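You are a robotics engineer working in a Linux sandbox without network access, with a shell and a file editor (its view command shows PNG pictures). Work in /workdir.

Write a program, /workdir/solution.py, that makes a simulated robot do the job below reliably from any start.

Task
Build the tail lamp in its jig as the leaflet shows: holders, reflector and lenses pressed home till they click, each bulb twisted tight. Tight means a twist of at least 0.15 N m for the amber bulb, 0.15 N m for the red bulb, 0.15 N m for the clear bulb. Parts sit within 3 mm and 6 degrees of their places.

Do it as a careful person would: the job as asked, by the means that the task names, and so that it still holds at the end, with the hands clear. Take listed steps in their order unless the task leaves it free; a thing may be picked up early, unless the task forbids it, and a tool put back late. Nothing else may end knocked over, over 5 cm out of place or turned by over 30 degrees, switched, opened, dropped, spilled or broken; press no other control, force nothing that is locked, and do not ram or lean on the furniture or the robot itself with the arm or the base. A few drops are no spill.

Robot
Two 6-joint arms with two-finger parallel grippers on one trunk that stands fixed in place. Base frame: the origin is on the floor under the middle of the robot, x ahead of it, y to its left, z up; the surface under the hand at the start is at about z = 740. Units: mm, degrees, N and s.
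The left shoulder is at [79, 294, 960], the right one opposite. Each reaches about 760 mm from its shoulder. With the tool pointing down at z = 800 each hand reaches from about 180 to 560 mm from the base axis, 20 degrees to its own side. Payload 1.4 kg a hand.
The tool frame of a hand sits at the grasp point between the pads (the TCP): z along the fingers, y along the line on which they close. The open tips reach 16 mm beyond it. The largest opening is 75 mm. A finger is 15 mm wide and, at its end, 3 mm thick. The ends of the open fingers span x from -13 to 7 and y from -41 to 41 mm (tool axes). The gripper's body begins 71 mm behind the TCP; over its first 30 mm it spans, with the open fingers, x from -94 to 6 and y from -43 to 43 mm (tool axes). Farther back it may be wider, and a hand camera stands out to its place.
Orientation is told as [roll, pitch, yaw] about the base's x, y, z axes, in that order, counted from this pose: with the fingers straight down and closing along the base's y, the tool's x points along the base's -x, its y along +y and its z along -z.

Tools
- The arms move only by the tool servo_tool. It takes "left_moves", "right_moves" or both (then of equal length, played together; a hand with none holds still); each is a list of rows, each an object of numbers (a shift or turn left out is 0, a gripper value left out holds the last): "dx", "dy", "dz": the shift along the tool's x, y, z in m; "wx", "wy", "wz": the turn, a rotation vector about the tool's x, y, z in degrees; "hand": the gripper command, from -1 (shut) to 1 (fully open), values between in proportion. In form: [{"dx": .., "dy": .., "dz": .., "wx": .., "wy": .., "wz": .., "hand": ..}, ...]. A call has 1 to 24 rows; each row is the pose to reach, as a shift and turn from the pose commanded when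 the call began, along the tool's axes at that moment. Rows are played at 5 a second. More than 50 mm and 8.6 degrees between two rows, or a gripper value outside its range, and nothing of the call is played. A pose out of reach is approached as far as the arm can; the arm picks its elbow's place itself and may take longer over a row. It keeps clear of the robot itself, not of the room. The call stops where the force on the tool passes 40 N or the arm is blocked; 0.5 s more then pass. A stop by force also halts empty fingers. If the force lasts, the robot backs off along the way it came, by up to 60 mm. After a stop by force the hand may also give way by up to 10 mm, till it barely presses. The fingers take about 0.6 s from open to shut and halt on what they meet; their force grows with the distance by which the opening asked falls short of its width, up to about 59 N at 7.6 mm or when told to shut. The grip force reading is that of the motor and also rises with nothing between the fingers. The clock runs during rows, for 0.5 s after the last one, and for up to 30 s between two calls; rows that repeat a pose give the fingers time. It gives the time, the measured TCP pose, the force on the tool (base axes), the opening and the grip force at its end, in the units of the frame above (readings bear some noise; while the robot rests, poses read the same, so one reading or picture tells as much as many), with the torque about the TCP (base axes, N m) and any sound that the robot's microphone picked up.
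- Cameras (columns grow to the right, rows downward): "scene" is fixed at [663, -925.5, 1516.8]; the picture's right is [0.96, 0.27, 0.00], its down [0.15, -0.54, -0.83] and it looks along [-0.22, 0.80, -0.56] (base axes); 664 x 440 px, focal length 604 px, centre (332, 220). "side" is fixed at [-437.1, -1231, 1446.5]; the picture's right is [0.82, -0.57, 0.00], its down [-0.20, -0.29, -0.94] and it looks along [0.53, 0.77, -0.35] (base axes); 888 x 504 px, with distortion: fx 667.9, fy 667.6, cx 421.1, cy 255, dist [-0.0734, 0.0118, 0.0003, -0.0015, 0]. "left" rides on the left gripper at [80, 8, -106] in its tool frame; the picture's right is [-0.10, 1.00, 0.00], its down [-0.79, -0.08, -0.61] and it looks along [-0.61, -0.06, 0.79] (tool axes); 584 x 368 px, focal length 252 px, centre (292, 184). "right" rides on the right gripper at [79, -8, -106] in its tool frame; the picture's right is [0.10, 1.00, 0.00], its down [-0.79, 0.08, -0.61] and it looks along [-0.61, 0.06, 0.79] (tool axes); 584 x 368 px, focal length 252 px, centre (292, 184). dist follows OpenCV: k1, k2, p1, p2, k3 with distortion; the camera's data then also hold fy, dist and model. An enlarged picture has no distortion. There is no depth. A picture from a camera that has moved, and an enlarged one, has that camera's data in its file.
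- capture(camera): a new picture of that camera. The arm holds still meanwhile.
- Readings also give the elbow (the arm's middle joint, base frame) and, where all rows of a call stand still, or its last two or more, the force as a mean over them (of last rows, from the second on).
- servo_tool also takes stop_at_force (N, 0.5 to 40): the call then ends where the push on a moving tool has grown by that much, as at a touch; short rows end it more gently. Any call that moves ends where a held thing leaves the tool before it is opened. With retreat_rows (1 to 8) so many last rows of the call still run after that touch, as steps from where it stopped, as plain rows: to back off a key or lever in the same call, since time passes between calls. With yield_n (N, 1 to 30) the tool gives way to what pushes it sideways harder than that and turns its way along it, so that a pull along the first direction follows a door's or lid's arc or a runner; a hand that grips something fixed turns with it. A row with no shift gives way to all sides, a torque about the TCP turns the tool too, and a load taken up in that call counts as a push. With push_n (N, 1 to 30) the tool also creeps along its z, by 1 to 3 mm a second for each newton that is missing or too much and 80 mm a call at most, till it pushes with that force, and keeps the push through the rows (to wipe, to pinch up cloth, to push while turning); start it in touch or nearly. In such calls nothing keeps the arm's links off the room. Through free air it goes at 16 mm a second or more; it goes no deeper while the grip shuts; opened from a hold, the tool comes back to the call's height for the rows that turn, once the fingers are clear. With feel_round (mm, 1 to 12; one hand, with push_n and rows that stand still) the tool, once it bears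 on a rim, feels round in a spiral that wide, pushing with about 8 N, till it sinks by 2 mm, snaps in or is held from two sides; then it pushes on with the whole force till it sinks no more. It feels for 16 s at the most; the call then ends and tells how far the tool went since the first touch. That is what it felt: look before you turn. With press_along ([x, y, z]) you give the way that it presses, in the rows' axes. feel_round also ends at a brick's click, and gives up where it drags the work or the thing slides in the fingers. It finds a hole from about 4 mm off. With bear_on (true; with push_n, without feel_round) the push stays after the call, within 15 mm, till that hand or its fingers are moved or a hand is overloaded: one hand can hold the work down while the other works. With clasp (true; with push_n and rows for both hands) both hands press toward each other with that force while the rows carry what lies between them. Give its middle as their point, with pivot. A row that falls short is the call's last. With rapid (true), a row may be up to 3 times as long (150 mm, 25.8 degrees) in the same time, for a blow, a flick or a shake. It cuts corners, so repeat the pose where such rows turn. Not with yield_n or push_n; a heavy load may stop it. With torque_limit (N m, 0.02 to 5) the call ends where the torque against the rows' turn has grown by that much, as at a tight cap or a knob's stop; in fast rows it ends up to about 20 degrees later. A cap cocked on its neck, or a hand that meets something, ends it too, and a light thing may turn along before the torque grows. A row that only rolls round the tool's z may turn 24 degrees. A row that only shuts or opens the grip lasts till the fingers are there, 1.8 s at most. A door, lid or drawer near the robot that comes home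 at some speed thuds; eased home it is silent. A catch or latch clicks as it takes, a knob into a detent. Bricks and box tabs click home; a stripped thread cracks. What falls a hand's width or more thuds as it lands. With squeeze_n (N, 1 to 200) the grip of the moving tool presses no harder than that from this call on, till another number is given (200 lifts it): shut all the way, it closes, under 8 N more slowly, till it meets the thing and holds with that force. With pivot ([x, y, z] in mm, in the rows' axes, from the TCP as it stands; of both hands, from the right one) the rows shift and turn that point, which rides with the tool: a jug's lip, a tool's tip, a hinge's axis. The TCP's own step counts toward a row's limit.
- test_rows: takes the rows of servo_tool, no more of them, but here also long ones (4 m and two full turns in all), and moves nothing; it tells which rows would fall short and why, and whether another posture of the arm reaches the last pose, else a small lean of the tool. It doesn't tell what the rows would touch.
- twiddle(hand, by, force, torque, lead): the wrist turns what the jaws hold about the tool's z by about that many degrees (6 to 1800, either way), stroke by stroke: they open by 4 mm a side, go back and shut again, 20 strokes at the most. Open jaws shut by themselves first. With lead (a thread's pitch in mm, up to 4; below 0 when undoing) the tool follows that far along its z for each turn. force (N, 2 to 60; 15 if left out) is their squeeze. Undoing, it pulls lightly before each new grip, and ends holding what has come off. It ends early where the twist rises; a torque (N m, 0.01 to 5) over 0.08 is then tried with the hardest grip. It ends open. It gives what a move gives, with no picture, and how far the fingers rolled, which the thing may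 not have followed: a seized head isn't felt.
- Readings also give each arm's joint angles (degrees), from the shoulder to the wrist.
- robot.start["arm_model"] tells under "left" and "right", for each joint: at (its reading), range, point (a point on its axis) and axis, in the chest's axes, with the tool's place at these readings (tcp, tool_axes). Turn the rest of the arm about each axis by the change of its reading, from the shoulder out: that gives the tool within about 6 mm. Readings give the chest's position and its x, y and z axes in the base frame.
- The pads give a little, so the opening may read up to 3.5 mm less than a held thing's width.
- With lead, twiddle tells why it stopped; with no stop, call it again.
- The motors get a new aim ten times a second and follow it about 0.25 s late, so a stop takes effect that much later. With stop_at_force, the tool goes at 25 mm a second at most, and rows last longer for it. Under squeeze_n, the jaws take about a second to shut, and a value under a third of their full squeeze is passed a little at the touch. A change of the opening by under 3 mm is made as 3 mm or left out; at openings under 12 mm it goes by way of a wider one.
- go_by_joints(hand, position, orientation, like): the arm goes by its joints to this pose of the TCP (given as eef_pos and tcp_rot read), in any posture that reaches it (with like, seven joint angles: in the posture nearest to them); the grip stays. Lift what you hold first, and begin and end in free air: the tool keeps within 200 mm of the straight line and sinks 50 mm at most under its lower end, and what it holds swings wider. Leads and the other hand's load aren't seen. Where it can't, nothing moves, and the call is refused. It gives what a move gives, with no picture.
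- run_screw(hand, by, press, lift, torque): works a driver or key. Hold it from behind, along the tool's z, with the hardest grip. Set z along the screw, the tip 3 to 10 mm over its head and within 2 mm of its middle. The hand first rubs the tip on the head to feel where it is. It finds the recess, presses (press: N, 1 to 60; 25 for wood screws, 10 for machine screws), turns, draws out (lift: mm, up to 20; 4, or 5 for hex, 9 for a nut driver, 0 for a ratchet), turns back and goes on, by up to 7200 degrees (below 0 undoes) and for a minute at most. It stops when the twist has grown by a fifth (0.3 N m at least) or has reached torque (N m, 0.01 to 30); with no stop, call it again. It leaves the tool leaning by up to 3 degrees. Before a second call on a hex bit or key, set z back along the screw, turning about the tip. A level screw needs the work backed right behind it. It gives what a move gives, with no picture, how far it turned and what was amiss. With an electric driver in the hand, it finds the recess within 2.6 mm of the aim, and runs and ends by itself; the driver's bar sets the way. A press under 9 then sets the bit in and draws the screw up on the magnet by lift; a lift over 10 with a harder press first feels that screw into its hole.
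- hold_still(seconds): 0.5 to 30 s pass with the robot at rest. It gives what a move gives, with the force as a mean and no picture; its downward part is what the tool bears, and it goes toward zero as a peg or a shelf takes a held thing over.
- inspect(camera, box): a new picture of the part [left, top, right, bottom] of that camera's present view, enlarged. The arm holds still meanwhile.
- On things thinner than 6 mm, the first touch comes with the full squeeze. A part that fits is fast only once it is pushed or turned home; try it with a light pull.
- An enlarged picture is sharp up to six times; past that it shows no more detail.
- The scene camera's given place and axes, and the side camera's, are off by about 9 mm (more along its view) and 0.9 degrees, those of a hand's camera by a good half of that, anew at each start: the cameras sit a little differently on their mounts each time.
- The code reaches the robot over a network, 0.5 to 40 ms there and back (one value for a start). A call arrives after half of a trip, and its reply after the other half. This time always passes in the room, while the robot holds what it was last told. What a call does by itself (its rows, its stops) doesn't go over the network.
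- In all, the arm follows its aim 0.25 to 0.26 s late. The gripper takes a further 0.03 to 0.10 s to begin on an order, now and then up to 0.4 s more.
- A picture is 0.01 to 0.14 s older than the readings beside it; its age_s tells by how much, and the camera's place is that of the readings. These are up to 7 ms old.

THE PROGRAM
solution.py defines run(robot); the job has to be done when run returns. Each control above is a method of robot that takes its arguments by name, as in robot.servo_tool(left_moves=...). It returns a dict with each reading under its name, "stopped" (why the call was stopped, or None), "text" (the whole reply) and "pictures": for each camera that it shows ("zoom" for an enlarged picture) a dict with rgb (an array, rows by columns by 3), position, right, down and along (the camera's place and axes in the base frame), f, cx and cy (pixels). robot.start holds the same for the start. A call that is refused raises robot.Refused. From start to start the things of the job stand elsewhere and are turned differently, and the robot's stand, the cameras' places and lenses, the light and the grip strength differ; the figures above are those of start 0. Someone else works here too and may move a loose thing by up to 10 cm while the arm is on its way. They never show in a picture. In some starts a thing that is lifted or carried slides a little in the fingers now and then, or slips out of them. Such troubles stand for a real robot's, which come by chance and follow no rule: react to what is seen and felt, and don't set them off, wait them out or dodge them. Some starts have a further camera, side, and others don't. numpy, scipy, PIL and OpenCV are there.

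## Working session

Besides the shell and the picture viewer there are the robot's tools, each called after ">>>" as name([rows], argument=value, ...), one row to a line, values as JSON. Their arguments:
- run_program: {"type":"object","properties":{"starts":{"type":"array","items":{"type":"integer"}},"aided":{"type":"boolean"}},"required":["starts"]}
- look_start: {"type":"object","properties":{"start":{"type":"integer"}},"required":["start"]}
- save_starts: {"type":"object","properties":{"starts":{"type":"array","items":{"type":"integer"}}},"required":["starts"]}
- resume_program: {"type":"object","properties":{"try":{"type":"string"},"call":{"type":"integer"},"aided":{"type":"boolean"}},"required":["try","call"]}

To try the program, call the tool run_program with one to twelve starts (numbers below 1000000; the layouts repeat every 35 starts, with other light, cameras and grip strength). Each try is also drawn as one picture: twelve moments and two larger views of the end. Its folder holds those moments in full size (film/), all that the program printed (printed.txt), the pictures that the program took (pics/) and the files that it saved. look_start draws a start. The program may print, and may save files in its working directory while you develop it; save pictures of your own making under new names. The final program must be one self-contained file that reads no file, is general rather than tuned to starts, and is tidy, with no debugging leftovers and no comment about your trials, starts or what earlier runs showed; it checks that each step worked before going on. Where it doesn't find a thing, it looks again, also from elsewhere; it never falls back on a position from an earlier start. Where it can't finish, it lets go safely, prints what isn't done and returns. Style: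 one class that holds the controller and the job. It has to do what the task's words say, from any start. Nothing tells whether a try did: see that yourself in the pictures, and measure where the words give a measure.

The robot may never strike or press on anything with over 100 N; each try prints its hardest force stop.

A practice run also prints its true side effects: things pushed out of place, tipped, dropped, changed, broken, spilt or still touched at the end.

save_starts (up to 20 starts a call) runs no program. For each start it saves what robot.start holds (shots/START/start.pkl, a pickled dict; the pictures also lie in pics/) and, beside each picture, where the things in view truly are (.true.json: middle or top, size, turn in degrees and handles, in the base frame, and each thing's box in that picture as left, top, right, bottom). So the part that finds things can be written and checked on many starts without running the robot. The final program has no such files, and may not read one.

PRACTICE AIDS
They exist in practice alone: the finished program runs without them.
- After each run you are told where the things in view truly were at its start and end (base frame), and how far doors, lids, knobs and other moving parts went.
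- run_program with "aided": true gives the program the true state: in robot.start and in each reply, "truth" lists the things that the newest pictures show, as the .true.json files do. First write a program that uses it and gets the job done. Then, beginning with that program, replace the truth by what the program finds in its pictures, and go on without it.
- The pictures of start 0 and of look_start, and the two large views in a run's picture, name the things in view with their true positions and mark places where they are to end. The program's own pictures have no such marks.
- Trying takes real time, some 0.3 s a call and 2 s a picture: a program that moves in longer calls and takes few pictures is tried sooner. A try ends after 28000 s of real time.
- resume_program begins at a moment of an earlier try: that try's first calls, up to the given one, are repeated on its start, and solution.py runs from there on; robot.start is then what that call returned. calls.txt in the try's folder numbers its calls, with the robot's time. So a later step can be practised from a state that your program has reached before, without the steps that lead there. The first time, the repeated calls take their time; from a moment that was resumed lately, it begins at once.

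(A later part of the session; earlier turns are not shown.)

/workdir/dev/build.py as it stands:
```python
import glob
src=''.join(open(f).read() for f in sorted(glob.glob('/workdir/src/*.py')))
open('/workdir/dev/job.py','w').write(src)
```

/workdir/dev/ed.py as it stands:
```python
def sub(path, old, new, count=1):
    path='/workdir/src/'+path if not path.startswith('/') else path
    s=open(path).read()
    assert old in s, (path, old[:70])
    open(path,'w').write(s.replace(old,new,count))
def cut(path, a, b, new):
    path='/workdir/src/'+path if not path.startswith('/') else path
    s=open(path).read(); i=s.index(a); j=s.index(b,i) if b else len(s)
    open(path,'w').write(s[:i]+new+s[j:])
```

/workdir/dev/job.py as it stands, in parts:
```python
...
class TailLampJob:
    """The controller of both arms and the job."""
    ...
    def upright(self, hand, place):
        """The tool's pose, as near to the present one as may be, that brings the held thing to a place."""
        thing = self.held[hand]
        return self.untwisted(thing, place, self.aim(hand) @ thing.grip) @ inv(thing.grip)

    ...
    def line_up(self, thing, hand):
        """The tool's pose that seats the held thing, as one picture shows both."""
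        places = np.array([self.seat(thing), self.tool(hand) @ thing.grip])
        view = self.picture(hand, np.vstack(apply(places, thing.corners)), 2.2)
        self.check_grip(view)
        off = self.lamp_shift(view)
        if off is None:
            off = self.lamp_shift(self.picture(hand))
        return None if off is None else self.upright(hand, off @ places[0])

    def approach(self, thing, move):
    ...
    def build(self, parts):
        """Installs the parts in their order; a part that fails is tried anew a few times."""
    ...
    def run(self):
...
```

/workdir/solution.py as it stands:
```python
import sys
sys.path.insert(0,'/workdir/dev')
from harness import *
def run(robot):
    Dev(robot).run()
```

```bash
cd /workdir; cat src/30_sight.py src/40_room.py
```

```text
    # ------------------------------------------------------------ finding things

    def colour_map(self, view, colour):
        """How surely each pixel has a colour, from 0 to 1."""
        if not view.colours:
            log = np.log((view.smooth + 5) / self.tint[view.hand]).astype(np.float32)
            view.colours[None] = (log[..., 0] - log[..., 1], log[..., 2] - log[..., 1], log.mean(2))
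        if colour not in view.colours:
            inside = [np.minimum(value - low, high - value) / soft + .5
                      for value, (low, high), soft in zip(view.colours[None], COLOURS[colour], (.04, .04, .25))]
            view.colours[colour] = np.clip(np.minimum.reduce(inside), 0, 1)
        return view.colours[colour]

    def balance(self, view):
        """Takes the bench top's colour from a picture that shows mostly the bench."""
        seen = view.smooth[~view.mask] + 5
        seen = seen[seen.sum(1) > np.percentile(seen.sum(1), 35)]
        self.tint[view.hand] = np.median(seen, axis=0)
        view.colours.clear()

    def known(self, *but):
        return [t for t in self.things.values()
                if t.T is not None and all(t is not other for other in but + tuple(self.held.values()))]

    def support(self, thing, spot):
        """The height of what a thing at this spot stands on."""
        height = BENCH_Z
        if thing.kind not in ("jig", "board", "leaflet"):
            for other in self.known(thing):
                if other.kind in ("jig", "board", "housing"):
                    base = other.shape.solids[0].corners
                    if (np.abs(apply(inv(other.T), np.r_[spot[:2], other.T[2, 3]])[:2]) < base.max(0)[:2]).all():
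                        height = max(height, apply(other.T, base)[:, 2].max())
        return height

    def blind(self, view, thing):
        """The pixels that tell nothing about a thing: the hand, other things and all but the bench."""
        out = view.mask.copy()
        if thing is not self.jig:
            out |= ~covered(view, self.jig.T, [(x, y, z) for x in np.linspace(*BENCH_X, 25)
                                               for y in np.linspace(*BENCH_Y, 25) for z in (-JIG_TOP, 30)])
        for other in self.known(thing):
            if other.kind == "leaflet":
                out |= grown(covered(view, other.T, other.shape.edges[:, :3]), int(view.f / 40))
            elif apply(inv(view.T) @ other.T, other.corners)[:, 2].min() > 20:
                for colour, area in painted(view, other, other.T).items():
                    if colour not in ("brown", "wood", "black") or alike(colour, thing.colour):
                        out |= grown(area, int(1.5 + view.f / 250))
        return out

    def blobs(self, view, thing, blind):
        """Patches of a thing's colour as (promise, pixel), the likeliest first."""
        colours = [thing.colour] + ["black"] * (thing.kind == "reflector" and thing.rests is thing.all_rests)
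        found = ((np.max([self.colour_map(view, colour) for colour in colours], 0) > .5) & ~blind).astype(np.uint8)
        found = cv2.morphologyEx(found, cv2.MORPH_OPEN, np.ones((3, 3), np.uint8))
        found = cv2.morphologyEx(found, cv2.MORPH_CLOSE, np.ones((5, 5), np.uint8))
        _, _, stats, centres = cv2.connectedComponentsWithStats(found)
        out = []
        for k in np.argsort(-stats[1:, cv2.CC_STAT_AREA])[:10] + 1:
            spot = on_plane(view, centres[k], BENCH_Z + thing.rests[0][2, 3] + thing.middle[2])
            outline = pixels(view, shift(*spot[:2], BENCH_Z) @ thing.rests[0], thing.corners)
            ratio = stats[k, cv2.CC_STAT_AREA] / max(cv2.contourArea(cv2.convexHull(outline.astype(np.float32))), 1)
            distance = norm(spot - view.T[:3, 3])
            if ratio > .1 and distance < 900:
                out.append((min(ratio / .7, 1, 1.5 / ratio) / (distance + 300), centres[k]))
        return sorted(out, key=lambda blob: -blob[0])

    def match(self, view, thing, pixel, blind, again=2):
        """The few resting poses near a pixel that cover a thing's colours best."""
        height = apply(thing.rests[0], thing.middle)[2]
        floor = self.support(thing, on_plane(view, pixel, BENCH_Z + 5 + height))
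        spot = on_plane(view, pixel, floor + height)
        scale = 24 * apply(inv(view.T), spot)[2] / (thing.radius * view.f)
        warp = np.c_[scale * np.eye(2), 56 - scale * np.asarray(pixel)]
        small = Record(T=view.T, f=view.f * scale, centre=(view.centre - pixel) * scale + 38, size=np.array([76, 76]))
        evidence, tried = {}, []
        for colour in {p.colour for p in thing.shape.patches} & set(COLOURS):
            vote = ((2 * self.colour_map(view, colour) - .9) * ~blind).astype(np.float32)
            evidence[colour] = cv2.warpAffine(cv2.GaussianBlur(vote, (0, 0), max(.4 / scale, .3)), warp, (112, 112))
        for r, rest in enumerate(thing.rests):
            upright = abs(rest[2, 2]) > .9
            span = 360 if not upright else 360 / thing.symmetry if thing.symmetry else 1
            for yaw in np.arange(0, span, 15 if thing.radius < 60 else 6):
                T = shift(*spot[:2], floor) @ turn(2, yaw) @ rest
                score = sum(cv2.matchTemplate(evidence[colour], area.astype(np.float32), cv2.TM_CCORR)
                            for colour, area in painted(small, thing, T).items() if colour in evidence)
                _, best, _, corner = cv2.minMaxLoc(score)
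                moved = on_plane(view, pixel + (np.array(corner) - 18) / scale, spot[2])
                tried.append((best, r, shift(*(moved - spot)) @ T))
        tried.sort(key=lambda entry: -entry[0])
        chosen = [tried[0][1:]]
        for score, r, T in tried:
            same = [other for k, other in chosen if k == r]
            if score > .75 * tried[0][0] and len(same) < 3 and all(self.apart(thing, T, U)[1] > 40 for U in same):
                chosen.append((r, T))
        better = pixels(view, chosen[0][1], thing.middle)
        if again and norm(better - pixel) * scale > (2 if thing.radius > 60 else 8):
            return self.match(view, thing, better, blind, again - 1)
        return [T for _, T in chosen]

    @staticmethod
    def apart(thing, A, B):
        """The distance and the angle between two poses of a thing, but for turns that don't show."""
        distance = norm(apply(A, thing.middle) - apply(B, thing.middle))
        if not thing.symmetry:
            return distance, angle_between(A[:3, 2], B[:3, 2])
        return distance, min(norm(between(A @ turn(2, 360 * k / thing.symmetry), B)[3:])
                             for k in range(thing.symmetry))

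    @staticmethod
    def spread(thing, T, across, up, tilt, yaw):
        """The covariance of a thing's pose from deviations of its middle in the base's axes."""
        J = carried(pose(thing.middle, T[:3, :3].T))
        return J @ np.diag(np.square([across, across, up, tilt, tilt, yaw])) @ J.T

    def agreement(self, view, thing, T, blind):
        """How well the colours agree with a thing at T, from 0 to 1, and how much of it shows."""
        X = apply(inv(view.T) @ T, thing.corners)
        outline = project(view, X).astype(np.float32)
        size = max(cv2.contourArea(cv2.convexHull(outline)), 1)
        rim = int(np.sqrt(size) / 7) + 2
        low, high = np.clip([outline.min(0) - rim, outline.max(0) + rim + 1], 0, view.size).astype(int)
        if X[:, 2].min() < 20 or (high - low).min() < 4:
            return 0., 0.
        window = np.s_[low[1]:high[1], low[0]:high[0]]
        areas = painted(Record(T=view.T, f=view.f, centre=view.centre - low, size=high - low), thing, T)
        whole, open_ = np.logical_or.reduce(list(areas.values())), ~blind[window]
        right = sum((self.colour_map(view, colour)[window] if colour in COLOURS else area)[area & open_].sum()
                    for colour, area in areas.items())
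        spilt = self.colour_map(view, thing.colour)[window][grown(whole, rim) & ~grown(whole, 1) & open_].sum()
        shown = (whole & open_).sum()
        return right / (shown + spilt + 1), min(shown / size, 1.)

    def settle(self, view, thing, T, slack=1.):
        """Fits a thing that rests at about T."""
        depth = max(apply(inv(view.T) @ T, thing.middle)[2], 50)
        T = shift(z=self.support(thing, apply(T, thing.middle)) - apply(T, thing.corners)[:, 2].min()) @ T
        return fit_edges(view, thing.shape, T, self.spread(thing, T, 15, slack, slack, 15),
                         max(thing.radius / 14, 3.5) * view.f / depth, view.mask)

    def find(self, thing, views, near=None, slack=1., tries=5):
        """The fit of a thing that agrees best with these views, if need be within 120 mm of a pose."""
        blinds, fits = [self.blind(view, thing) for view in views], []
        spot = None if near is None else apply(near, thing.middle)
        blobs = [(promise, k, pixel) for k, view in enumerate(views)
                 for promise, pixel in self.blobs(view, thing, blinds[k])
                 if near is None or norm(on_plane(view, pixel, spot[2]) - spot) < 120 + thing.radius]
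        guesses = [(k, T) for _, k, pixel in sorted(blobs, key=lambda blob: -blob[0])[:tries]
                   for T in self.match(views[k], thing, pixel, blinds[k])]
        for k, T in guesses + [(0, near)] * (near is not None):
            fit = self.settle(views[k], thing, T, slack)
            if fit:
                colour, shown = np.array([self.agreement(v, thing, fit.T, b) for v, b in zip(views, blinds)]).T
                fit.colour, fit.view = colour @ shown / max(shown.sum(), .7), views[k]
                fit.quality = fit.colour * fit.found
                fits.append(fit)
        return max(fits, key=lambda fit: fit.quality * np.sqrt(fit.hits.sum()), default=None)

    def find_leaflet(self, views):
        """Finds the leaflet's lower edge, beyond the jig, in a plan of the bench made from the views."""
        leaflet, edge = self.things["leaflet"], np.inf
        slope = leaflet.corners[:, 2].max() / leaflet.corners[:, 1].max()
        x, y = np.meshgrid(np.arange(-480, 481, 4.), np.arange(20, 441, 4.))
        strip = np.full((17, 121), -1, np.float32)
        strip[9:, 8:-8] = 1
        frames = [self.jig.T @ shift(z=-JIG_TOP) @ turn(2, yaw) for yaw in range(-24, 25, 2)]
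        for _ in range(2):
            tried = []
            for frame in frames:
                votes = np.zeros(x.shape, np.float32)
                for view in views:
                    X = apply(inv(view.T) @ frame, np.stack([x, y, slope * np.clip(y - edge, 0, 40)], -1))
                    vote = ((2 * self.colour_map(view, "white") - 1) * ~view.mask).astype(np.float32)
                    votes += cv2.remap(vote, project(view, X).astype(np.float32), None, cv2.INTER_LINEAR) * (X[..., 2] > 50)
                _, score, _, (i, j) = cv2.minMaxLoc(cv2.matchTemplate(np.clip(votes, -1, 1), strip, cv2.TM_CCORR))
                tried.append((score, x[0, i + 60], y[j + 9, 0] - 2, frame))
            score, middle, edge, frame = max(tried, key=lambda entry: entry[0])
            frames = [frame]
        if score > .35 * strip.size:
            leaflet.T = frame @ shift(middle, edge)

    # ------------------------------------------------------------ calibration

    def sight_fingers(self, view):
        """Notes where the camera sees its own fingers."""
        hand = view.hand
        tool, J = view.T @ inv(camera_mount(hand)), carried(camera_mount(hand))
        cov, nothing = J @ np.diag(np.square(MOUNT_SPREAD)) @ J.T, np.zeros_like(view.mask)
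        starts = [view.T @ shift(x, y, z) @ inv(camera_mount(hand))
                  for x in (-5, 5) for y in (-5, 5) for z in (-10, 0, 10)]
        fits = [fit_edges(view, finger_shape(view.width), tool, cov, view.f / 22, nothing, T) for T in starts]
        fit = max(filter(None, fits), key=lambda fit: fit.found, default=None)
        if fit and fit.found > .5:
            self.note(view, fit, (.6, .6, .6, .5, .5, .5), False)

    def note(self, view, fit, noise, of_jig):
        """Keeps a view's sighting of the jig or the fingers for the calibration, in place of an earlier one."""
        cov = inv(fit.information + 1e-6 * np.eye(6)) + np.diag(np.square(noise))
        self.sightings = [s for s in self.sightings if s.joints is not view.joints]
        self.sightings.append(Record(hand=view.hand, joints=view.joints, seen=inv(view.T) @ fit.T, of_jig=of_jig,
                                     weight=np.linalg.cholesky(inv(cov)).T))
        view.found = fit.found
        self.calibrate()
        self.place_view(view)

    def calibrate(self):
        """Solves for both arms' joint offsets and shifts, their cameras' seats and the jig's place."""
        def arm(hand, x):
            """Fifteen unknowns make an arm; it is nearly true at a usual pose before its shoulder."""
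            shoulder = self.shoulder[hand]
            usual = pose(shoulder + (280, 0, -100), DOWN)
            bent = arm_links(hand, shoulder, arm_joints(hand, shoulder, usual) + x[..., :6])[0]
            return x[..., :6], x[..., 12:] + (usual - bent)[..., :3, 3], camera_mount(hand) @ step(x[..., 6:12])

        def jig_at(x):
            return shift(z=BENCH_Z + JIG_TOP) @ step(x[..., [0, 1, 0, 0, 0, 2]] * (1, 1, 0, 0, 0, 1))

        def misses(X):
            out = [X[:, :30] / np.tile(np.r_[JOINT_SPREAD, MOUNT_SPREAD, 3, 3, 3], 2), (X[:, 30:] - x[30:]) / 200]
            for k, hand in enumerate(SIDE):
                joints, offset, mount = arm(hand, X[:, 15 * k:15 * k + 15])
                for s in (s for s in self.sightings if s.hand == hand):
                    tool = arm_links(hand, self.shoulder[hand] + offset, s.joints + joints)[0]
                    miss = between(mount @ s.seen, inv(tool) @ jig_at(X[:, 30:]) if s.of_jig else np.eye(4)) @ s.weight.T
                    out.append(miss / (1 + miss[0] @ miss[0] / 40) ** .5)
            return np.hstack(out)

        jig = np.eye(4) if self.jig.T is None else self.jig.T
        x = np.r_[self.solved, jig[:2, 3], np.degrees(np.arctan2(jig[1, 0], jig[0, 0]))]
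        for _ in range(20):
            m = misses(x + np.vstack([np.zeros(33), 1e-4 * np.eye(33)]))
            change = np.linalg.lstsq((m[1:] - m[0]).T / 1e-4, -m[0], rcond=None)[0]
            x = x + change
            if np.abs(change).max() < .02:
                break
        self.solved = x[:30]
        for k, hand in enumerate(SIDE):
            self.joint_offset[hand], self.arm_offset[hand], self.mount[hand] = arm(hand, x[15 * k:15 * k + 15])
        if self.jig.T is not None:
            self.jig.T = jig_at(x[30:])

    # ------------------------------------------------------------ keeping clear

    def relief(self, *but, floor=0):
        """Height maps of the bench and all that stands on it, by how many mm they are widened."""
        heights = np.full(MAP_CELLS, BENCH_Z + floor, np.float32)
        heights[:int((self.chest[0] + SLAB_FRONT - 8) / CELL)] = self.chest[2] + SLAB_TOP - 8
        for thing in self.known(*but):
            for body in thing.shape.solids:
                corners = apply(thing.T, body.corners)
                i, j = np.nonzero(chart(corners))
                top = corners[:, 2].max()
                if thing.kind == "leaflet":
                    depth = apply(inv(thing.T), np.c_[(np.c_[i, j] + .5) * CELL + MAP_CORNER, i * 0 + BENCH_Z])[:, 1]
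                    top = BENCH_Z + (top - BENCH_Z) * ramp(depth, -8, body.corners[:, 1].max() - 8)
                heights[i, j] = np.maximum(heights[i, j], top)
        if self.jig.T is not None:
            heights[:, int((self.jig.T[1, 3] - BENCH_X[0] - MAP_CORNER[1]) / CELL):] = 2000
        return {by: cv2.dilate(heights, cv2.getStructuringElement(cv2.MORPH_ELLIPSE, (by + 1, by + 1)))
                for by in (0, 2, 4, 8, 16)}

    @staticmethod
    def above(heights, points):
        """The least height of each set of points over a height map."""
        return (points[..., 2] - under(heights, points)).min(-1)

    def body_room(self, hand, T, width, relief):
        """How far the gripper's body and the wrist stay above the things and off the other arm."""
        points = hand_points(width)
        P = self.bulk(hand, T, points[points[:, 2] < -30])
        parked = np.maximum(np.maximum(SIDE[hand] * P[..., 1] + 230, P[..., 0] - 400), 940 - P[..., 2]).min(-1)
        return np.minimum(self.above(relief[16], P), parked)

    def path_room(self, hand, T, relief):
        """How far the hand and what it holds stay above the things at the tool poses T."""
        room = np.minimum(self.body_room(hand, T, self.width(hand), relief) - 8,
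                          self.above(relief[8], apply(T, hand_points(self.width(hand)))))
        thing = self.held[hand]
        if thing:
            room = np.minimum(room, self.above(relief[8], apply(T @ thing.grip, thing.shape.edges[::7, :3])))
        return room

    def ways(self, hand, goal, floor):
        """Paths to a tool pose: first the clear ones, from the lowest up, then the less clear ones."""
        start, relief, others = self.aim(hand), self.relief(floor=floor), []
        needed = min(5, self.margin(hand, np.array([start, goal])).min() - .5)
        rooms = np.insert(np.minimum(self.path_room(hand, np.array([start, goal]), relief) - 1, 14), 1, 14)
        for pull in (0, 60, -50, 130):
            for level in (0, 80, 95, 110, 130, 170, 230):
                ends = []
                for T in (start, goal):
                    inward = unit(np.r_[self.shoulder[hand][:2] - T[:2, 3], 0])
                    lifted = shift(*pull * inward[:2], max(BENCH_Z + level - T[2, 3], abs(pull) / 3)) @ T
                    ends += [lifted if self.margin(hand, lifted) > needed or not pull else shift(z=lifted[2, 3] - T[2, 3]) @ T]
                legs = [[start, ends[0]], [ends[0], *self.joint_path(hand, *ends)], subdivide(ends[1], [ends[1], goal], 22, 7)]
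                merit = 0
                for leg, room in zip(legs, rooms):
                    fine = np.array(subdivide(leg[0], leg, 12, 4))
                    merit += min(self.path_room(hand, fine, relief).min() - room, 0) + 5 * min(self.margin(hand, fine).min() - needed, 0)
                path = [B for leg in legs for A, B in zip(leg, leg[1:]) if norm(between(A, B)) > .05] or [goal]
                if merit == 0:
                    yield path
                else:
                    others.append((merit - len(others) / 10, path))
        yield from (path for _, path in sorted(others, key=lambda way: -way[0])[:5])

    def travel(self, hand, goal, opening=None, rest=1):
        """Brings the tool to a pose, with the other arm parked.  Tells whether it got there.

        Where the robot can follow none of the paths, it goes half way and tries anew from there."""
        other, opening = "right" if hand == "left" else "left", None if self.held[hand] else opening
        if norm(self.aim(other)[:3, 3] - self.parking(other)[:3, 3]) > 60 and norm(between(goal, self.parking(hand))) > 1:
            self.travel(other, self.parking(other), rest=0)
        for floor in (LENS_TOP - 10, LENS_TOP + 25, LENS_TOP + 25):
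            whole, again = tee(islice(self.ways(hand, goal, floor), 8))
            halves = (path[:len(path) // 2] for path in again if len(path) > 5)
            path = next((path for path in chain(whole, halves) if self.in_reach(hand, path)), None)
            if not path:
                break
            arrives = norm(between(path[-1], goal)) < 1
            if self.play(hand, path, opening, rest if arrives else 2):
                self.failed.append(goal)
            elif arrives:
                return True
            else:
                self.take_stock(hand)
            if self.held[hand] and not self.still_holds(hand):
                return False
        self.failed += [goal] * 3
        return False

    def parking(self, hand):
        return pose(self.shoulder[hand] + (205, 30 * SIDE[hand], 35), about(1, -9) @ DOWN)

    def look(self, hand, point, distance, points=None, yaw=None, pitch=0, roll=0, opening=None):
        """Looks at a point from as near the wished side as can be reached."""
        radial = np.degrees(np.arctan2(*(point - self.shoulder[hand])[1::-1]))
        yaw = radial if yaw is None else yaw
        options = [(abs(dy) / 30 + abs(dp) / 15 + dd / 40 + abs(roll - r) / 15,
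                    self.viewpoint(hand, point, distance + dd, yaw + dy, pitch + dp, r))
                   for dy in range(-90, 91, 15) for dp in range(-45, 31, 15) for dd in (0, 35, 80, 140, 220)
                   for r in {roll, 0}]
        T = np.array([T for _, T in options])
        margin = self.margin(hand, T)
        cost = (np.array([c for c, _ in options]) + 2 * np.maximum(6 - margin, 0) + 20 * ramp(margin, 3, 0)
                + np.maximum(22 - self.path_room(hand, T, self.relief(floor=LENS_TOP - 10)), 0))
        any(self.travel(hand, T[k], opening, 2) for k in cost.argsort()[:12:4])
        return self.picture(hand, points)
```

```bash
cd /workdir; cat src/45_plan.py src/50_survey.py
```

```text
    # ------------------------------------------------------------ planning

    def tool_costs(self, hand, T, width, relief):
        """How awkward it is to come down to the tool poses T with the jaws round so wide a thing."""
        cost = np.full(T.shape[:-2], 999.)
        fit = (T[..., 2, 2] < -.42) & (np.abs(T[..., 2, 1]) < .3)
        margin = np.minimum(self.margin(hand, T[fit]), self.margin(hand, shift(z=HOVER) @ T[fit]))
        fit[fit] = margin > -1
        T, margin, opening = T[fit], margin[margin > -1], min(width + 2 * JAW_GAP, FULL_OPEN)
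        if len(T):
            points = hand_points(opening)
            fingers, body = apply(T, points[points[:, 2] > -30]), apply(T, points[points[:, 2] < -30])
            cost[fit] = (2 * ramp(margin, 16, 4) + 20 * ramp(margin, 4, -1)
                         + (angle_between(T[:, :3, 2], (0, 0, -1)) / 30) ** 2 + 15 * np.abs(T[:, 2, 1])
                         + sum(weight * ramp(self.above(relief[by], fingers), 1, -4)
                               for by, weight in ((0, 25), (2, 6), (4, 2), (8, 1)))
                         + 25 * ramp(self.above(relief[4], body), 6, -4)
                         + 6 * ramp(self.body_room(hand, T, opening, relief), 14, -20)
                         + sum(3 * (norm(T[:, :2, 3] - F[:2, 3], axis=1) < 25) * ramp(norm(T[:, :3, :3] - F[:3, :3], axis=(1, 2)), 1.2, 0)
                               for F in self.failed))
        return cost

    def grasp_costs(self, thing, places, relief):
        """For each place of a thing and each pair of hand and grasp, the least cost and its tool pose."""
        costs, poses = [], []
        for hand in SIDE:
            for grasp in thing.grasps:
                T = places[:, None] @ grasp.poses
                cost = self.tool_costs(hand, T, grasp.width, relief) + grasp.cost
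                costs.append(cost.min(1))
                poses.append(T[np.arange(len(T)), cost.argmin(1)])
        return np.stack(costs, 1), np.stack(poses, 1)

    def free_places(self, thing, relief):
        """Resting poses of a thing on the open bench, each well apart from the other things."""
        nearest = max(250, self.jig.T[0, 3] + BENCH_Y[0] + 45)
        x, y = np.meshgrid(np.arange(nearest, 621, 15.), self.jig.T[1, 3] + np.arange(-330, 331, 15.))
        spots = np.c_[x.ravel(), y.ravel(), np.full(x.size, BENCH_Z)]
        bench = chart(apply(self.jig.T, [(x, y, 0) for x in BENCH_X for y in BENCH_Y]))
        clear = cv2.distanceTransform(bench * (relief[0] < BENCH_Z + 1), cv2.DIST_L2, 5) * CELL
        for spot in self.taken:
            spots = spots[norm(spots - spot, axis=1) > 45]
        turns = np.concatenate([turn(2, np.arange(0, 360 / thing.symmetry if thing.symmetry else 1, 15)
                                     if rest[2, 2] > .9 else np.arange(0, 360, 20)) @ rest for rest in thing.rests[:3]])
        places = pose(spots)[:, None] @ turns
        room = under(clear, apply(places, thing.shape.edges[::len(thing.shape.edges) // 60, :3])).min(-1)
        merit = np.minimum(room.max(1), 60) - norm(spots[:, :2] - (400, 0), axis=1) / 15
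        chosen = []
        while len(chosen) < 9 and merit.max() > -15:
            k = merit.argmax()
            chosen.append(places[k][room[k] > min(22, room[k].max() - 4)])
            merit[norm(spots - spots[k], axis=1) < 75] = -99
        return np.concatenate(chosen)

    def plan(self, thing):
        """The next move of a thing on the easiest way to its seat; a thing in the way goes aside.

        A thing that is hard to take may be taken askew, which the closing jaws put right, and set down nearer."""
        relief, ways = self.relief(thing), [(hand, grasp) for hand in SIDE for grasp in thing.grasps]
        skews = FITS[thing.kind].skew * np.array([0, -.5, .5, -1, 1])
        sunk = self.support(thing, middle_of(thing)) - apply(thing.T, thing.corners)[:, 2].min()
        lies = shift(z=np.clip(sunk, 0, 4)) @ askew(thing, thing.grasps[0].point, skews)
        takes, tools = self.grasp_costs(thing, lies, relief)
        takes += np.where(skews, 6 + np.abs(skews) / 4, 0)[:, None]
        if self.holder_of(thing):
            takes[:] = [0 if self.held[hand] is thing and grasp is thing.grasp else 999 for hand, grasp in ways]
        seat = self.seat(thing)
        (seating,), (seat_tools,) = self.grasp_costs(thing, seat[None], self.relief(*self.loose()) if thing.aside else relief)
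        seating += [grasp.seating for _, grasp in ways]
        best, lie = (takes[0] + seating).argmin(), 0
        cost, place, release = (takes[0] + seating)[best] + 999 * thing.aside, seat, seat_tools[best]
        regrasp = REGRASP * max(thing.moves, 1)
        if cost > regrasp + 3:
            places = self.free_places(thing, relief)
            there, poses = self.grasp_costs(thing, places, relief)
            onward = seating
            for _ in range(3):
                by_bench = there + regrasp + (there + onward).min(1)[:, None]
                onward = np.minimum(seating, by_bench.min(0))
            total = takes.min(0) + by_bench
            k, way = np.unravel_index(total.argmin(), total.shape)
            if total[k, way] < cost:
                best, lie, cost, place, release = way, takes[:, way].argmin(), total[k, way], places[k], poses[k, way]
        hand, grasp = ways[best]
        if cost > AWKWARD and self.holder_of(thing):
            return self.anyhow(thing, places[:, :3, 3])
        if cost > HOPELESS:
            hand = min(SIDE, key=lambda hand: norm(middle_of(thing) - self.shoulder[hand]))
        grip = inv(grasp.poses[0]) if self.holder_of(thing) else inv(tools[lie, best]) @ lies[lie]
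        return Record(hand=hand, grasp=grasp, grip=grip, skew=skews[lie], release=release, cost=cost, final=place is seat)

    def anyhow(self, thing, spots):
        """The move that puts a held thing on the bench as it hangs, where no resting pose can be reached."""
        hand = self.holder_of(thing)
        T = (pose(spots)[:, None] @ pose(axes=about(2, np.arange(-90, 91, 30)) @ DOWN)).reshape(-1, 4, 4)
        T[:, 2, 3] += BENCH_Z - apply(T @ thing.grip, thing.corners)[..., 2].min(1)
        release = T[self.tool_costs(hand, T, thing.width, self.relief()).argmin()]
        return Record(hand=hand, grasp=thing.grasp, grip=thing.grip, release=release, cost=AWKWARD, final=False)

    def holder_of(self, thing):
        """The hand that holds a thing, if any."""
        return next((hand for hand in SIDE if self.held[hand] is thing), None)

    def loose(self):
        return [t for t in self.things.values() if t.grasps and not t.home]

    def seat(self, thing):
        """Where a thing is to end."""
        if thing is self.housing:
            return self.jig.T.copy()
        frame = self.housing.T if self.housing.home else self.jig.T
        if thing.kind == "reflector":
            return frame @ shift(REFLECTOR_X, 0, DECK)
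        colours = HOLDER_COLOURS if thing.kind == "holder" else LAMP_COLOURS
        height = {"holder": DECK - FLANGE, "bulb": DECK - FLANGE + HOLDER_TOP - BORE, "lens": DECK}[thing.kind]
        return frame @ shift(SOCKET_X[colours.index(thing.name.split()[0])], 0, height)

    # ------------------------------------------------------------ the survey

    def jig_sightings(self, hand):
        return sum(s.of_jig and s.hand == hand for s in self.sightings)

    def note_jig(self, view, T, reach):
        """Fits the jig near a pose and takes that into the calibration, unless the view has given a better fit."""
        fit = fit_edges(view, self.jig.shape, T, self.spread(self.jig, T, 10, 10, 4, 4), reach, view.mask)
        if fit and fit.found > max(view.found, .55) and fit.count > 100:
            if self.jig.T is None:
                self.jig.T = fit.T
            self.note(view, fit, (.4, .4, .4, .15, .15, .15), True)

    def sight_jig(self, views):
        """Looks for the jig in the best of these views."""
        fit = self.find(self.jig, views, slack=6, tries=3)
        if fit and fit.quality > .3:
            self.note_jig(fit.view, fit.T, 5)

    def overlook(self, hand):
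        """Views from high above that cover an arm's side of the bench, each time from other places."""
        s, views, aside = SIDE[hand], [], (0, 1, -1)[self.rounds[hand] % 3]
        self.rounds[hand] += 1
        for x, y, yaw, pitch in ((270, 330, 0, 0), (430, 330, 0, -2), (405, 80, -15, -8), (280, 40, -15, 0)):
            axes = about(2, s * (yaw - 15 * aside)) @ about(1, pitch) @ DOWN
            self.travel(hand, pose((x, s * (y + 40 * aside), 960), axes), 0, 2)
            views.append(self.picture(hand))
        return views

    def get_bearings(self, hand):
        """Calibrates an arm and gives its views of the bench."""
        s, views = SIDE[hand], self.overlook(hand)
        self.balance(views[1])
        self.sight_jig(views)
        if self.jig.T is None:
            return views
        for view in views:
            self.place_view(view)
        if self.things["leaflet"].T is None:
            self.find_leaflet(views)
        for distance, yaw, pitch, roll in ((330, 0, 15, 0), (290, 45, 10, 0), (250, 10, -15, 20),
                                           (240, -10, 20, -20), (290, -50, 0, 0), (210, -10, 0, 0)):
            view = self.look(hand, self.jig.T[:3, 3], distance, None, s * yaw, pitch, s * roll)
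            self.sight_jig([view])
            views.append(view)
        for view in 2 * views[::-1]:
            self.place_view(view)
            off = self.lamp_shift(view)
            if off is not None:
                self.note_jig(view, off @ self.jig.T, 3)
        return views

    def survey(self):
        """Calibrates both arms and finds all things.  Tells whether it found the jig."""
        views = []
        for hand in SIDE:
            self.sight_fingers(self.make_view(hand, self.robot.start["pictures"][hand], self.width(hand)))
        for hand in 3 * list(SIDE):
            if self.jig_sightings(hand) < 4:
                views += self.get_bearings(hand)
        if self.jig.T is None:
            return False
        for view in views:
            self.place_view(view)
        self.find_leaflet(views)
        for thing in self.things.values():
            if thing.kind not in ("jig", "leaflet"):
                self.accept(thing, self.find(thing, views, slack=2), .1)
        return True

    @staticmethod
    def accept(thing, fit, least):
        """Takes a fit as a thing's pose if it is good enough.

        Turns that don't show are left out, and a thing that all but rests is taken to rest."""
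        if not fit or fit.quality < least:
            return False
        axes = fit.T[:3, :3]
        if not thing.symmetry:
            x, y, z = axes[:, 2]
            axes = about(2, np.degrees(np.arctan2(y, x))) @ about(1, angle_between((x, y, z), (0, 0, 1)))
        up = max((rest[2, :3] for rest in thing.rests), key=lambda up: up @ axes[2])
        thing.leans = angle_between(up, axes[2]) > (3 if thing.grasps else 15)
        level = step(np.r_[0, 0, 0, np.degrees(np.cross(up, axes[2])) * (not thing.leans)])
        thing.T, thing.quality = pose(apply(fit.T, thing.middle), axes) @ level @ shift(*-thing.middle), fit.quality
        if not thing.grasps:
            thing.T[2, 3] = BENCH_Z
        return True

    def surroundings(self, thing, by):
        return middle_of(thing) + (thing.radius + by) * np.vstack([np.eye(3)[:2], -np.eye(3)[:2], (0, 0, .4), (0, 0, -.4)])

    def examine(self, thing, view):
        """The best fit of a thing near its last place, resting or leaning."""
        fit = self.find(thing, [view], thing.T, tries=3)
        if fit and fit.quality < .6:
            leaning = self.find(thing, [view], fit.T, slack=8, tries=2)
            if leaning and leaning.quality > 1.15 * fit.quality:
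                fit = leaning
        return self.which_way_up(thing, view, fit) if fit and thing.kind == "lens" else fit

    def which_way_up(self, lens, view, fit):
        """A lens is all but a cube: only its rings tell its top.  Without them, the fit of one that fell is poor."""
        middle = shift(*lens.middle)
        lies = fit.T @ middle @ pose(axes=Rotation.create_group("O").as_matrix()) @ inv(middle)
        lies = [T for T in lies if any(rest[2, :3] @ T[2, :3] > .7 for rest in lens.all_rests)]
        strength, T = max(((ring_strength(view, T), T) for T in lies), key=lambda entry: entry[0])
        if strength > .3 and T[:3, 2] @ fit.T[:3, 2] < .5:
            lens.rests = lens.all_rests
            return self.find(lens, [view], T, slack=3, tries=0)
        if strength <= .3 and lens.rests is lens.all_rests:
            fit.quality = min(fit.quality, .3)
        return fit

    def locate(self, thing):
        """Finds a thing and its neighbours in a close look; searches the bench if it has gone.

        A poor fit will do at last, but never on the lamp, where the hand could take something else for it."""
        for attempt in range(6):
            if attempt > 2:
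                thing.rests = thing.all_rests
            if thing.T is None and not self.search(thing):
                return False
            hand, spot = self.plan(thing).hand, middle_of(thing)
            radial = np.degrees(np.arctan2(*(spot - self.shoulder[hand])[1::-1]))
            view = self.look(hand, spot, max(185, 2.1 * thing.radius), self.surroundings(thing, 45),
                             radial + (0, 0, 45, -45, 80, -80)[attempt], 10, opening=FULL_OPEN)
            fit = self.examine(thing, view)
            on_lamp = fit and self.support(thing, apply(fit.T, thing.middle)) > BENCH_Z + BOARD_TOP + 5
            if self.accept(thing, fit, .45 if on_lamp else .35 if attempt < 3 else .2):
                if norm(middle_of(thing) - spot) < 35:
                    for other in self.loose():
                        if other is not thing and other.T is not None and norm(middle_of(other) - spot) < 75:
                            self.accept(other, self.find(other, [view], other.T, tries=2), .4)
                    return True
            elif not self.accept(thing, self.find(thing, [self.picture(hand)], thing.T, slack=2), .15) or attempt == 3:
                thing.T = None if attempt % 2 else thing.T
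        return False

    def search(self, thing):
        """Looks over the whole bench for a thing."""
        views = []
        for hand in SIDE:
            views += self.overlook(hand)
            if self.accept(thing, self.find(thing, views, slack=2), .4):
                return True
        return self.accept(thing, self.find(thing, views, slack=4, tries=10), .1)
```

```bash
cd /workdir; cat src/60_handling.py; cat dev/harness.py
```

```text
    # ------------------------------------------------------------ handling

    def steer(self, hand, goal, within, opening=None):
        """Moves the tool to a pose near by, and again if it rests too far from it.  Tells whether the way was free."""
        before, stops = self.force(hand), 0
        for _ in range(4):
            stopped = self.play(hand, [goal], opening, 1, 14, stop_at_force=12)
            miss, stops = between(self.tool(hand), goal), stops + bool(stopped)
            if stops > 1 or norm(self.force(hand)) > norm(before) + 8:
                return False
            if norm(miss[:3]) < within and norm(miss[3:]) < within:
                break
            self.take_stock(hand, bool(stopped))
        return True

    def lower(self, hand, goal, force=10):
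        """Goes straight down to a pose, or till something is met twice.  Gives the height that is left."""
        heights = []
        while len(heights) < 4 and self.play(hand, [goal], None, 1, 5, stop_at_force=force):
            heights.append(self.height(hand))
            if len(heights) > 1 and heights[-2] - heights[-1] < 2.5:
                break
        return self.height(hand) - goal[2, 3]

    def rise(self, hand, by, opening=None, stride=25):
        return self.play(hand, [shift(z=by) @ self.aim(hand)], opening, 0, stride)

    def jaws(self, hand, opening, squeeze=200):
        self.play(hand, [], opening, 1, squeeze_n=squeeze)

    def take(self, thing, move):
        """Comes down on a thing from right over it and grips it.  Tells whether the hand then holds it."""
        hand, grasp = move.hand, thing.T @ inv(move.grip)
        opening = min(move.grasp.width + 2 * JAW_GAP + abs(move.skew), FULL_OPEN)
        free = self.steer(hand, shift(z=30) @ grasp, 2.5, opening) and self.lower(hand, grasp) < 5
        if free:
            if norm(between(self.tool(hand), grasp)[:3]) > 2.5 and self.force(hand)[2] < 5:
                self.take_stock(hand)
                self.steer(hand, grasp, 2.5)
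            self.jaws(hand, 0, SQUEEZE)
        if not free or not -6 < self.width(hand) - move.grasp.width < 3:
            self.jaws(hand, opening)
            self.rise(hand, HOVER)
            self.failed.append(grasp)
            return False
        grip = inv(self.tool(hand)) @ thing.T
        thing.grip = thing.anchor = shift(y=-apply(grip, move.grasp.point)[1]) @ grip
        thing.width, thing.grasp, thing.balked, self.held[hand] = self.width(hand), move.grasp, 0, thing
        return True

    def pick(self, thing, move):
        """Picks up a thing that has just been located, if it is still there."""
        hand, expected, point = move.hand, thing.T, thing.grasps[0].point
        if not self.travel(hand, shift(z=HOVER) @ askew(thing, point, move.skew) @ inv(move.grip), FULL_OPEN, 2):
            return False
        view = self.picture(hand, self.surroundings(thing, 22))
        fit = self.refit(view, thing, expected, self.spread(thing, expected, 2.5, 1.5, 2 if thing.leans else .7, 2))
        if (not fit or fit.quality < .45 * min(thing.quality, .6)
                or self.apart(thing, fit.T, expected)[0] > (8 if fit.quality < .6 else 15)):
            return False
        thing.T = self.untwisted(thing, fit.T, expected)
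        thing.T = askew(thing, point, move.skew)
        if not self.take(thing, move):
            return False
        self.rise(hand, HOVER)
        return self.still_holds(hand)

    @staticmethod
    def untwisted(thing, T, like):
        """The pose T with such turns about its z as don't show, so as to be most like another."""
        D = inv(T) @ like
        spin = np.degrees(np.arctan2(D[1, 0] - D[0, 1], D[0, 0] + D[1, 1]))
        return T @ turn(2, round(spin * thing.symmetry / 360) * 360 / thing.symmetry if thing.symmetry else spin)

    def refit(self, view, thing, T, cov, starts=3):
        """Fits a thing that is expected at T with a covariance, by the edges that nothing hides."""
        points, eye, held = apply(T, thing.shape.edges[:, :3]), view.T[:3, 3], self.held[view.hand]
        others = [(t, t.T) for t in self.known(thing, *getattr(thing, "members", ()))
                  if t.kind not in ("jig", "board", "leaflet")
                  and norm(middle_of(t) - apply(T, thing.middle)) < t.radius + thing.radius + 50]
        if held and held is not thing:
            others.append((held, view.T @ inv(self.mount[view.hand]) @ held.grip))
        shows, covers = np.ones(len(points), bool), view.mask.copy()
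        for other, place in others:
            bears = other.kind == "housing" and other is not held
            shows &= ~hidden(apply(inv(place), eye), apply(inv(place), points), other.shape.solids, .4 if bears else -1.5)
            if not bears:
                covers |= covered(view, place, other.corners)
        shape = Record(edges=thing.shape.edges[shows], solids=thing.shape.solids)
        fits = list(filter(None, (fit_edges(view, shape, T, cov, 2 * sharpness(view), view.mask, start)
                                  for start in likely_poses(view, shape, T, cov, view.mask, starts))))
        for fit in fits:
            fit.colour = self.agreement(view, thing, fit.T, covers)[0]
            fit.quality = fit.colour * fit.found
        return max(fits, key=lambda fit: fit.merit + fit.colour, default=None)

    def still_holds(self, hand):
        """Whether the jaws are still round the thing; if not, notes where it was lost."""
        thing = self.held[hand]
        if thing and self.width(hand) < thing.width - 8:
            thing.T, self.held[hand] = self.tool(hand) @ thing.grip, None
            thing.T[2, 3], thing.rests = BENCH_Z + 10, thing.all_rests
        return self.held[hand] is not None

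    def fit_grip(self, view, grip, deviations, starts=1):
        """Fits the held thing near a grip, from which it may deviate about the pads' middle."""
        thing, tool = self.held[view.hand], view.T @ inv(self.mount[view.hand])
        J = carried(inv(grip) @ shift(*PAD))
        fit = self.refit(view, thing, tool @ grip, J @ np.diag(np.square(deviations)) @ J.T, starts)
        if not fit:
            return Record(grip=grip, found=0, score=0)
        fit.grip = inv(tool) @ self.untwisted(thing, fit.T, tool @ grip)
        swung = norm(between(thing.anchor, fit.grip)[3:])
        fit.score = max(fit.hits.sum() - .6 * (~fit.hits).sum(), 0) * (.5 + fit.colour) * (1 - swung / 150)
        return fit

    def check_grip(self, view):
        """Sees how the held thing sits between the fingers: about as it was gripped, or else slid down or swung.

        That it has moved so must show against a second background too."""
        hand, thing = view.hand, self.held[view.hand]
        free, swing = (5, .7) if thing.kind == "bulb" else (1.2, 2)
        little, much = (1.2, .6, 1.2, free / 3, swing, free / 3), (3, .6, 3, free, 5, free)
        firm = self.fit_grip(view, thing.anchor, little, 3)
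        thing.grip = firm.grip
        if firm.found > .85:
            return
        down = -self.tool(hand)[2, :3] * (1, 0, 1)
        changes = [(0, 0, 0, 0, y, 0) for y in range(-48, 49, 12)]
        changes += [(*down * slide, 0, y, 0) for slide in (7, 14, 21) for y in (-12, 0, 12)]
        changes += [(0, 0, 0, x, y, 0) for x in (-14, 14) for y in (-14, 0, 14) if thing.kind == "bulb"]
        loose = max((self.fit_grip(view, shift(*PAD) @ step(d) @ shift(*-PAD) @ thing.anchor, much) for d in changes),
                    key=lambda fit: fit.score)
        if loose.found > .65 and loose.score > 1.2 * firm.score:
            here = self.aim(hand)
            self.play(hand, [shift(z=30) @ here], None, 2)
            view = self.picture(hand, apply(self.tool(hand) @ loose.grip, thing.corners), 2.2)
            firm, loose = self.fit_grip(view, thing.anchor, little, 3), self.fit_grip(view, loose.grip, little, 2)
            if loose.found > .65 and loose.score > 1.12 * firm.score:
                thing.grip = thing.anchor = loose.grip
                thing.grasp = min(thing.grasps, key=lambda grasp: norm(between(grasp.poses, inv(thing.grip)), axis=1).min())
            else:
                self.steer(hand, here, 3)

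    def upright(self, hand, place):
        """The tool's pose, as near to the present one as may be, that brings the held thing to a place."""
        thing = self.held[hand]
        return self.untwisted(thing, place, self.aim(hand) @ thing.grip) @ inv(thing.grip)

    def let_go(self, hand, gap=JAW_GAP):
        """Opens the jaws by a gap a side and draws the hand off."""
        thing = self.held[hand]
        thing.T, self.held[hand] = self.tool(hand) @ thing.grip, None
        self.jaws(hand, min(thing.width + 2 * gap + 1, FULL_OPEN))
        self.rise(hand, HOVER - 15)

    def set_down(self, thing, move):
        """Puts the held thing on the bench; keeps it if it has swung or something seems to stand there."""
        hand, place = move.hand, move.release @ move.grip
        if not self.travel(hand, shift(z=HOVER) @ move.release, rest=2) or not self.still_holds(hand):
            return
        self.check_grip(self.picture(hand, apply(self.tool(hand) @ thing.grip, thing.corners), 1.6))
        goal = self.upright(hand, place)
        if angle_between(goal[:3, 2], move.release[:3, 2]) > 14:
            if thing.balked < 2:
                thing.balked += 1
                return
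            goal = shift(z=BENCH_Z - apply(move.release @ thing.grip, thing.corners)[:, 2].min()) @ move.release
        self.steer(hand, shift(z=14) @ goal, 4)
        if self.lower(hand, shift(z=-3) @ goal, 7) > 10 and not thing.balked:
            thing.balked += 1
            self.taken.append(np.r_[apply(place, thing.middle)[:2], BENCH_Z])
            self.rise(hand, HOVER)
        elif self.still_holds(hand):
            self.ease(hand)
            self.let_go(hand)
            thing.aside, thing.moves = False, thing.moves + 1

    def bear(self, hand, T, load):
        """Bears down with a load at the height that the tool has got to."""
        return self.play(hand, [shift(z=self.height(hand) - FLEX * load - T[2, 3]) @ T], None, 1, load=load)

    def ease(self, hand):
        """Takes the load off the hand, so that it stays where it is when the jaws open."""
        start = self.aim(hand)
        for load in (0, -3, -6):
            if self.force(hand)[2] > 4:
                self.bear(hand, start, load)
from devtools import *
import os,traceback
LOG=open('log.txt','a',buffering=1)
def say(*a,show=False):
    print(*a,file=LOG)
    if show: print(*a)
class Dev(TailLampJob):
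    truth={}; npic=0; ncall=0
    def call(s,name,**kw):
        r=super().call(name,**kw); s.ncall+=1
        for t in r.get('truth') or []: s.truth[t['name']]=t
        if name=='test_rows' and 'short' in r['text']: say('  test',r['text'][:120])
        if 'clock' in r and name not in('capture','inspect'):
            h='left' if 'left_moves' in kw or kw.get('hand')=='left' else 'right'
            o=' '.join(f'{k[:4]}{v}' for k,v in kw.items() if not k.endswith('_moves')); n=len(kw.get(h+'_moves',[]))
            extra=[l.replace('the force on the tool changed by as much as was asked; the commanded pose now lies on the row\'s line, as far','FORCE..')[:150] for l in r['text'].splitlines() if not l.startswith(('clock','left_','right_','chest','truth','left joints','right joints'))]
            extra=[l.split('..')[0] for l in extra]
            say(f"  #{s.ncall} t{r['clock']:.0f} {h[0]}{name if name!='servo_tool' else n} {o} at{s.tool(h)[:3,3]} F{np.array(r[h+'_wrist_force'])} M{r[h+'_moment'][2]} w{r[h+'_width']} g{r[h+'_grip_force']:.0f}",' | '.join(extra)[:400])
        return r
    def refit(s,view,thing,T,cov,starts=3):
        f=super().refit(view,thing,T,cov,starts)
        if starts==1: return f
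        tr=s.truth.get(NAMES.get(thing.name,thing.name))
        say(f' refit {thing.name}',None if not f else f"q{f.quality:.2f} found{f.found:.2f} col{f.colour:.2f} n{f.count} d{(apply(f.T,thing.middle)-apply(T,thing.middle))} rot{between(T,f.T)[3:]}",f'#{s.ncall}',f"true{tr['centre']} tilt{tr['tilt']} mine{apply(f.T,thing.middle)}" if tr and f else '')
        if f:
            view.items=getattr(view,'items',[])+[(Record(edges=f.points),f.T,f.hits)]; os.makedirs('ov',exist_ok=True); cv2.imwrite(f'ov/{s.ncall:03d}.png',dots(view,view.items))
        return f
    def snap(s,view,kind):
        os.makedirs('cases',exist_ok=True)
        d={k:getattr(s,k) for k in 'joint_offset arm_offset mount tint shoulder chest wanted truth ncall'.split()}
        d['view']={k:getattr(view,k) for k in 'hand f centre size width joints'.split()}; d['png']=cv2.imencode('.png',view.rgb)[1]
        d['things']={n:{k:getattr(t,k) for k in ('T','home','grip','anchor','width') if hasattr(t,k)} for n,t in s.things.items()}
        d['held']={h:t and t.name for h,t in s.held.items()}; d['lean']=s.held[view.hand].grasp.lean
        pickle.dump(d,open(f'cases/{s.ncall:04d}{kind}.pkl','wb'))
    def check_grip(s,view):
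        s.snap(view,'g'); t=s.held[view.hand]; a=t.anchor; f=super().check_grip(view)
        if t.anchor is not a: say(f' SLID {t.name} {between(inv(a),inv(t.anchor))} #{s.ncall}')
        return f
    def line_up(s,thing,hand):
        g=super().line_up(thing,hand); tr=s.truth.get(NAMES.get(thing.name,thing.name)); hs=s.truth.get('tail lamp housing')
        if g is None: say(' lineup None'); return g
        est=apply(s.aim(hand)*0+s.tool(hand)@thing.grip,thing.middle)-apply(g@thing.grip,thing.middle); msg=''
        if tr and hs and thing is not s.housing:
            frame=pose(np.array(hs['centre'])-(0,0,12),s.jig.T[:3,:3]); true=np.array(tr['centre'])-apply(frame@inv(s.housing.T)@s.seat(thing),thing.middle); msg=f"err{est-true} ttilt{tr['tilt']}"
        say(f" lineup {thing.name} est{est} tilt{angle_between((s.tool(hand)@thing.grip)[:3,2],(0,0,1)):.0f} {msg} #{s.ncall}"); return g
    def accept(s,thing,fit,least):
        ok=TailLampJob.accept(thing,fit,least); t=s.truth.get(NAMES.get(thing.name,thing.name))
        say(f' accept {thing.name} {ok}',None if not fit else f"q{fit.quality:.2f} at{apply(fit.T,thing.middle)} tilt{angle_between(fit.T[:3,2],(0,0,1)):.0f}", '' if not(t and fit) else f"err{apply(fit.T,thing.middle)-t['centre']} ttilt{t['tilt']}",f'#{s.ncall}')
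        return ok
    def which_way_up(s,lens,view,fit):
        f=super().which_way_up(lens,view,fit); say(f' wayup q{fit.quality:.2f} z{fit.T[:3,2]} ->',f and f'q{f.quality:.2f} z{f.T[:3,2]} rings{ring_strength(view,f.T):.2f}'); return f
    def lower(s,hand,goal,force=10):
        r=super().lower(hand,goal,force); say(f' lower left{r:.1f} {s.held[hand] and s.held[hand].name}'); return r
    def attempt(s,action,*a):
        def g(*a):
            try: return action(*a)
            except Exception: say(traceback.format_exc(),show=True); raise
        g.__name__=action.__name__
        return super().attempt(g,*a)
    def plan(s,thing):
        m=super().plan(thing); say(f" plan {thing.name} {m.hand} lean{m.grasp.lean} cost{m.cost:.1f} final={m.final} skew{getattr(m,'skew',0):.0f} to{m.release[:3,3]}"); return m
    def save(s,name='state.pkl'):
        pickle.dump({k:v for k,v in s.__dict__.items() if k not in('robot','reading')}|{'start':s.robot.start},open(name,'wb'))
    def restore(s,path):
        d=pickle.load(open(path,'rb')); st=d.pop('start'); fresh=s.things; s.__dict__.update(d); s.reading=s.robot.start
        for n,t in s.things.items():
            t.tries=t.moves=0
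            t.rests=fresh[n].all_rests if t.rests is t.all_rests else fresh[n].rests
            for k in ('all_rests','grasps')+(() if n=='housing' else ('shape','corners')):
                if hasattr(fresh[n],k): setattr(t,k,getattr(fresh[n],k))
        s.housing=s.things['housing']
        for t in s.things.values():
            if t.home and t.T is not None and t is not s.housing: s.housing.shape=join(s.housing.shape,moved(t.shape,inv(s.housing.T)@t.T)); t.T=None
        real=s.robot
        class R:
            start=st
            def __getattr__(_,n): return getattr(real,n)
        s.robot=R()
    def install(s,thing):
        os.makedirs('st',exist_ok=True); s.save(f'st/{s.ncall}.pkl'); return super().install(thing)
def traced(name):
    f=getattr(Dev,name)
    def g(s,*a,**k):
        lab=next((x.name for x in a if hasattr(x,'name')),''); r=f(s,*a,**k)
        v=r if isinstance(r,(bool,np.bool_,type(None))) else between(r.off@s.seat(a[1]),r.T) if name=='sight_seated' else (r.hand,r.grasp.lean,r.stroke,round(r.cost,1)) if name=='overhead' else 'ok'
        say(f'= {name} {lab} -> {v} #{s.ncall} t{s.reading["clock"]:.0f}'); return r
    setattr(Dev,name,g)
for n in 'survey pick set_down insert sight_seated check_housing reseat left_standing tighten install clear_jig locate search overhead'.split(): traced(n)
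def dots(view,items):
    im=view.rgb[...,::-1].copy()
    for sh,T,hits in items:
        for p,h in zip(pixels(view,T,sh.edges).round().astype(int),hits):
            if 0<=p[1]<im.shape[0] and 0<=p[0]<im.shape[1]: im[p[1],p[0]]=(0,255,0) if h else (255,0,255)
    return im
def resumed(robot,path):
    d=pickle.load(open(path,'rb')); j=Dev(Fake(d['start'])); j.robot=robot; j.restore(path); return j
```

```bash
cd /workdir/dev; cp -r ../src ../src_bak6; python3 - <<'EOF'
from ed import *
sub('70_seating.py','''        """The tool's pose that seats the held thing, as one picture shows both."""
''','''        """The tool's pose that seats the held thing, as one picture shows both.

        Where the housing hides the jig, the jig's surveyed place will do."""
''')
sub('70_seating.py','''        return None if off is None else self.upright(hand, off @ places[0])
''','''        if off is None and thing is self.housing:
            off = np.eye(4)
        return None if off is None else self.upright(hand, off @ places[0])
''')
EOF
cd ..; python3 dev/build.py; cat > dev/final.sh <<'EOF'
#!/bin/bash
cd /workdir; python3 dev/build.py; { cat dev/job.py; printf '\n\ndef run(robot):\n    TailLampJob(robot).run()\n'; } > solution.py
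EOF
chmod +x dev/final.sh; dev/final.sh; tail -n 12 solution.py; python3 -c "import ast;ast.parse(open('solution.py').read())"; du -sh runs; df -h /workdir | tail -1
```

```text
        parts = sorted((t for t in self.things.values() if t.kind in FITS), key=lambda t: list(FITS).index(t.kind))
        if self.attempt(self.survey) or self.attempt(self.survey):
            self.build(parts)
        self.attempt(self.lay_down, True)
        for hand in SIDE:
            self.attempt(self.travel, hand, self.parking(hand))
        undone = [thing.name for thing in parts if not thing.home]
        print("Not done: " + ", ".join(undone) if undone else "The tail lamp is built.")


def run(robot):
    TailLampJob(robot).run()
7.9G	runs
/dev/vda        252G  9.8G   72G  13% /
```

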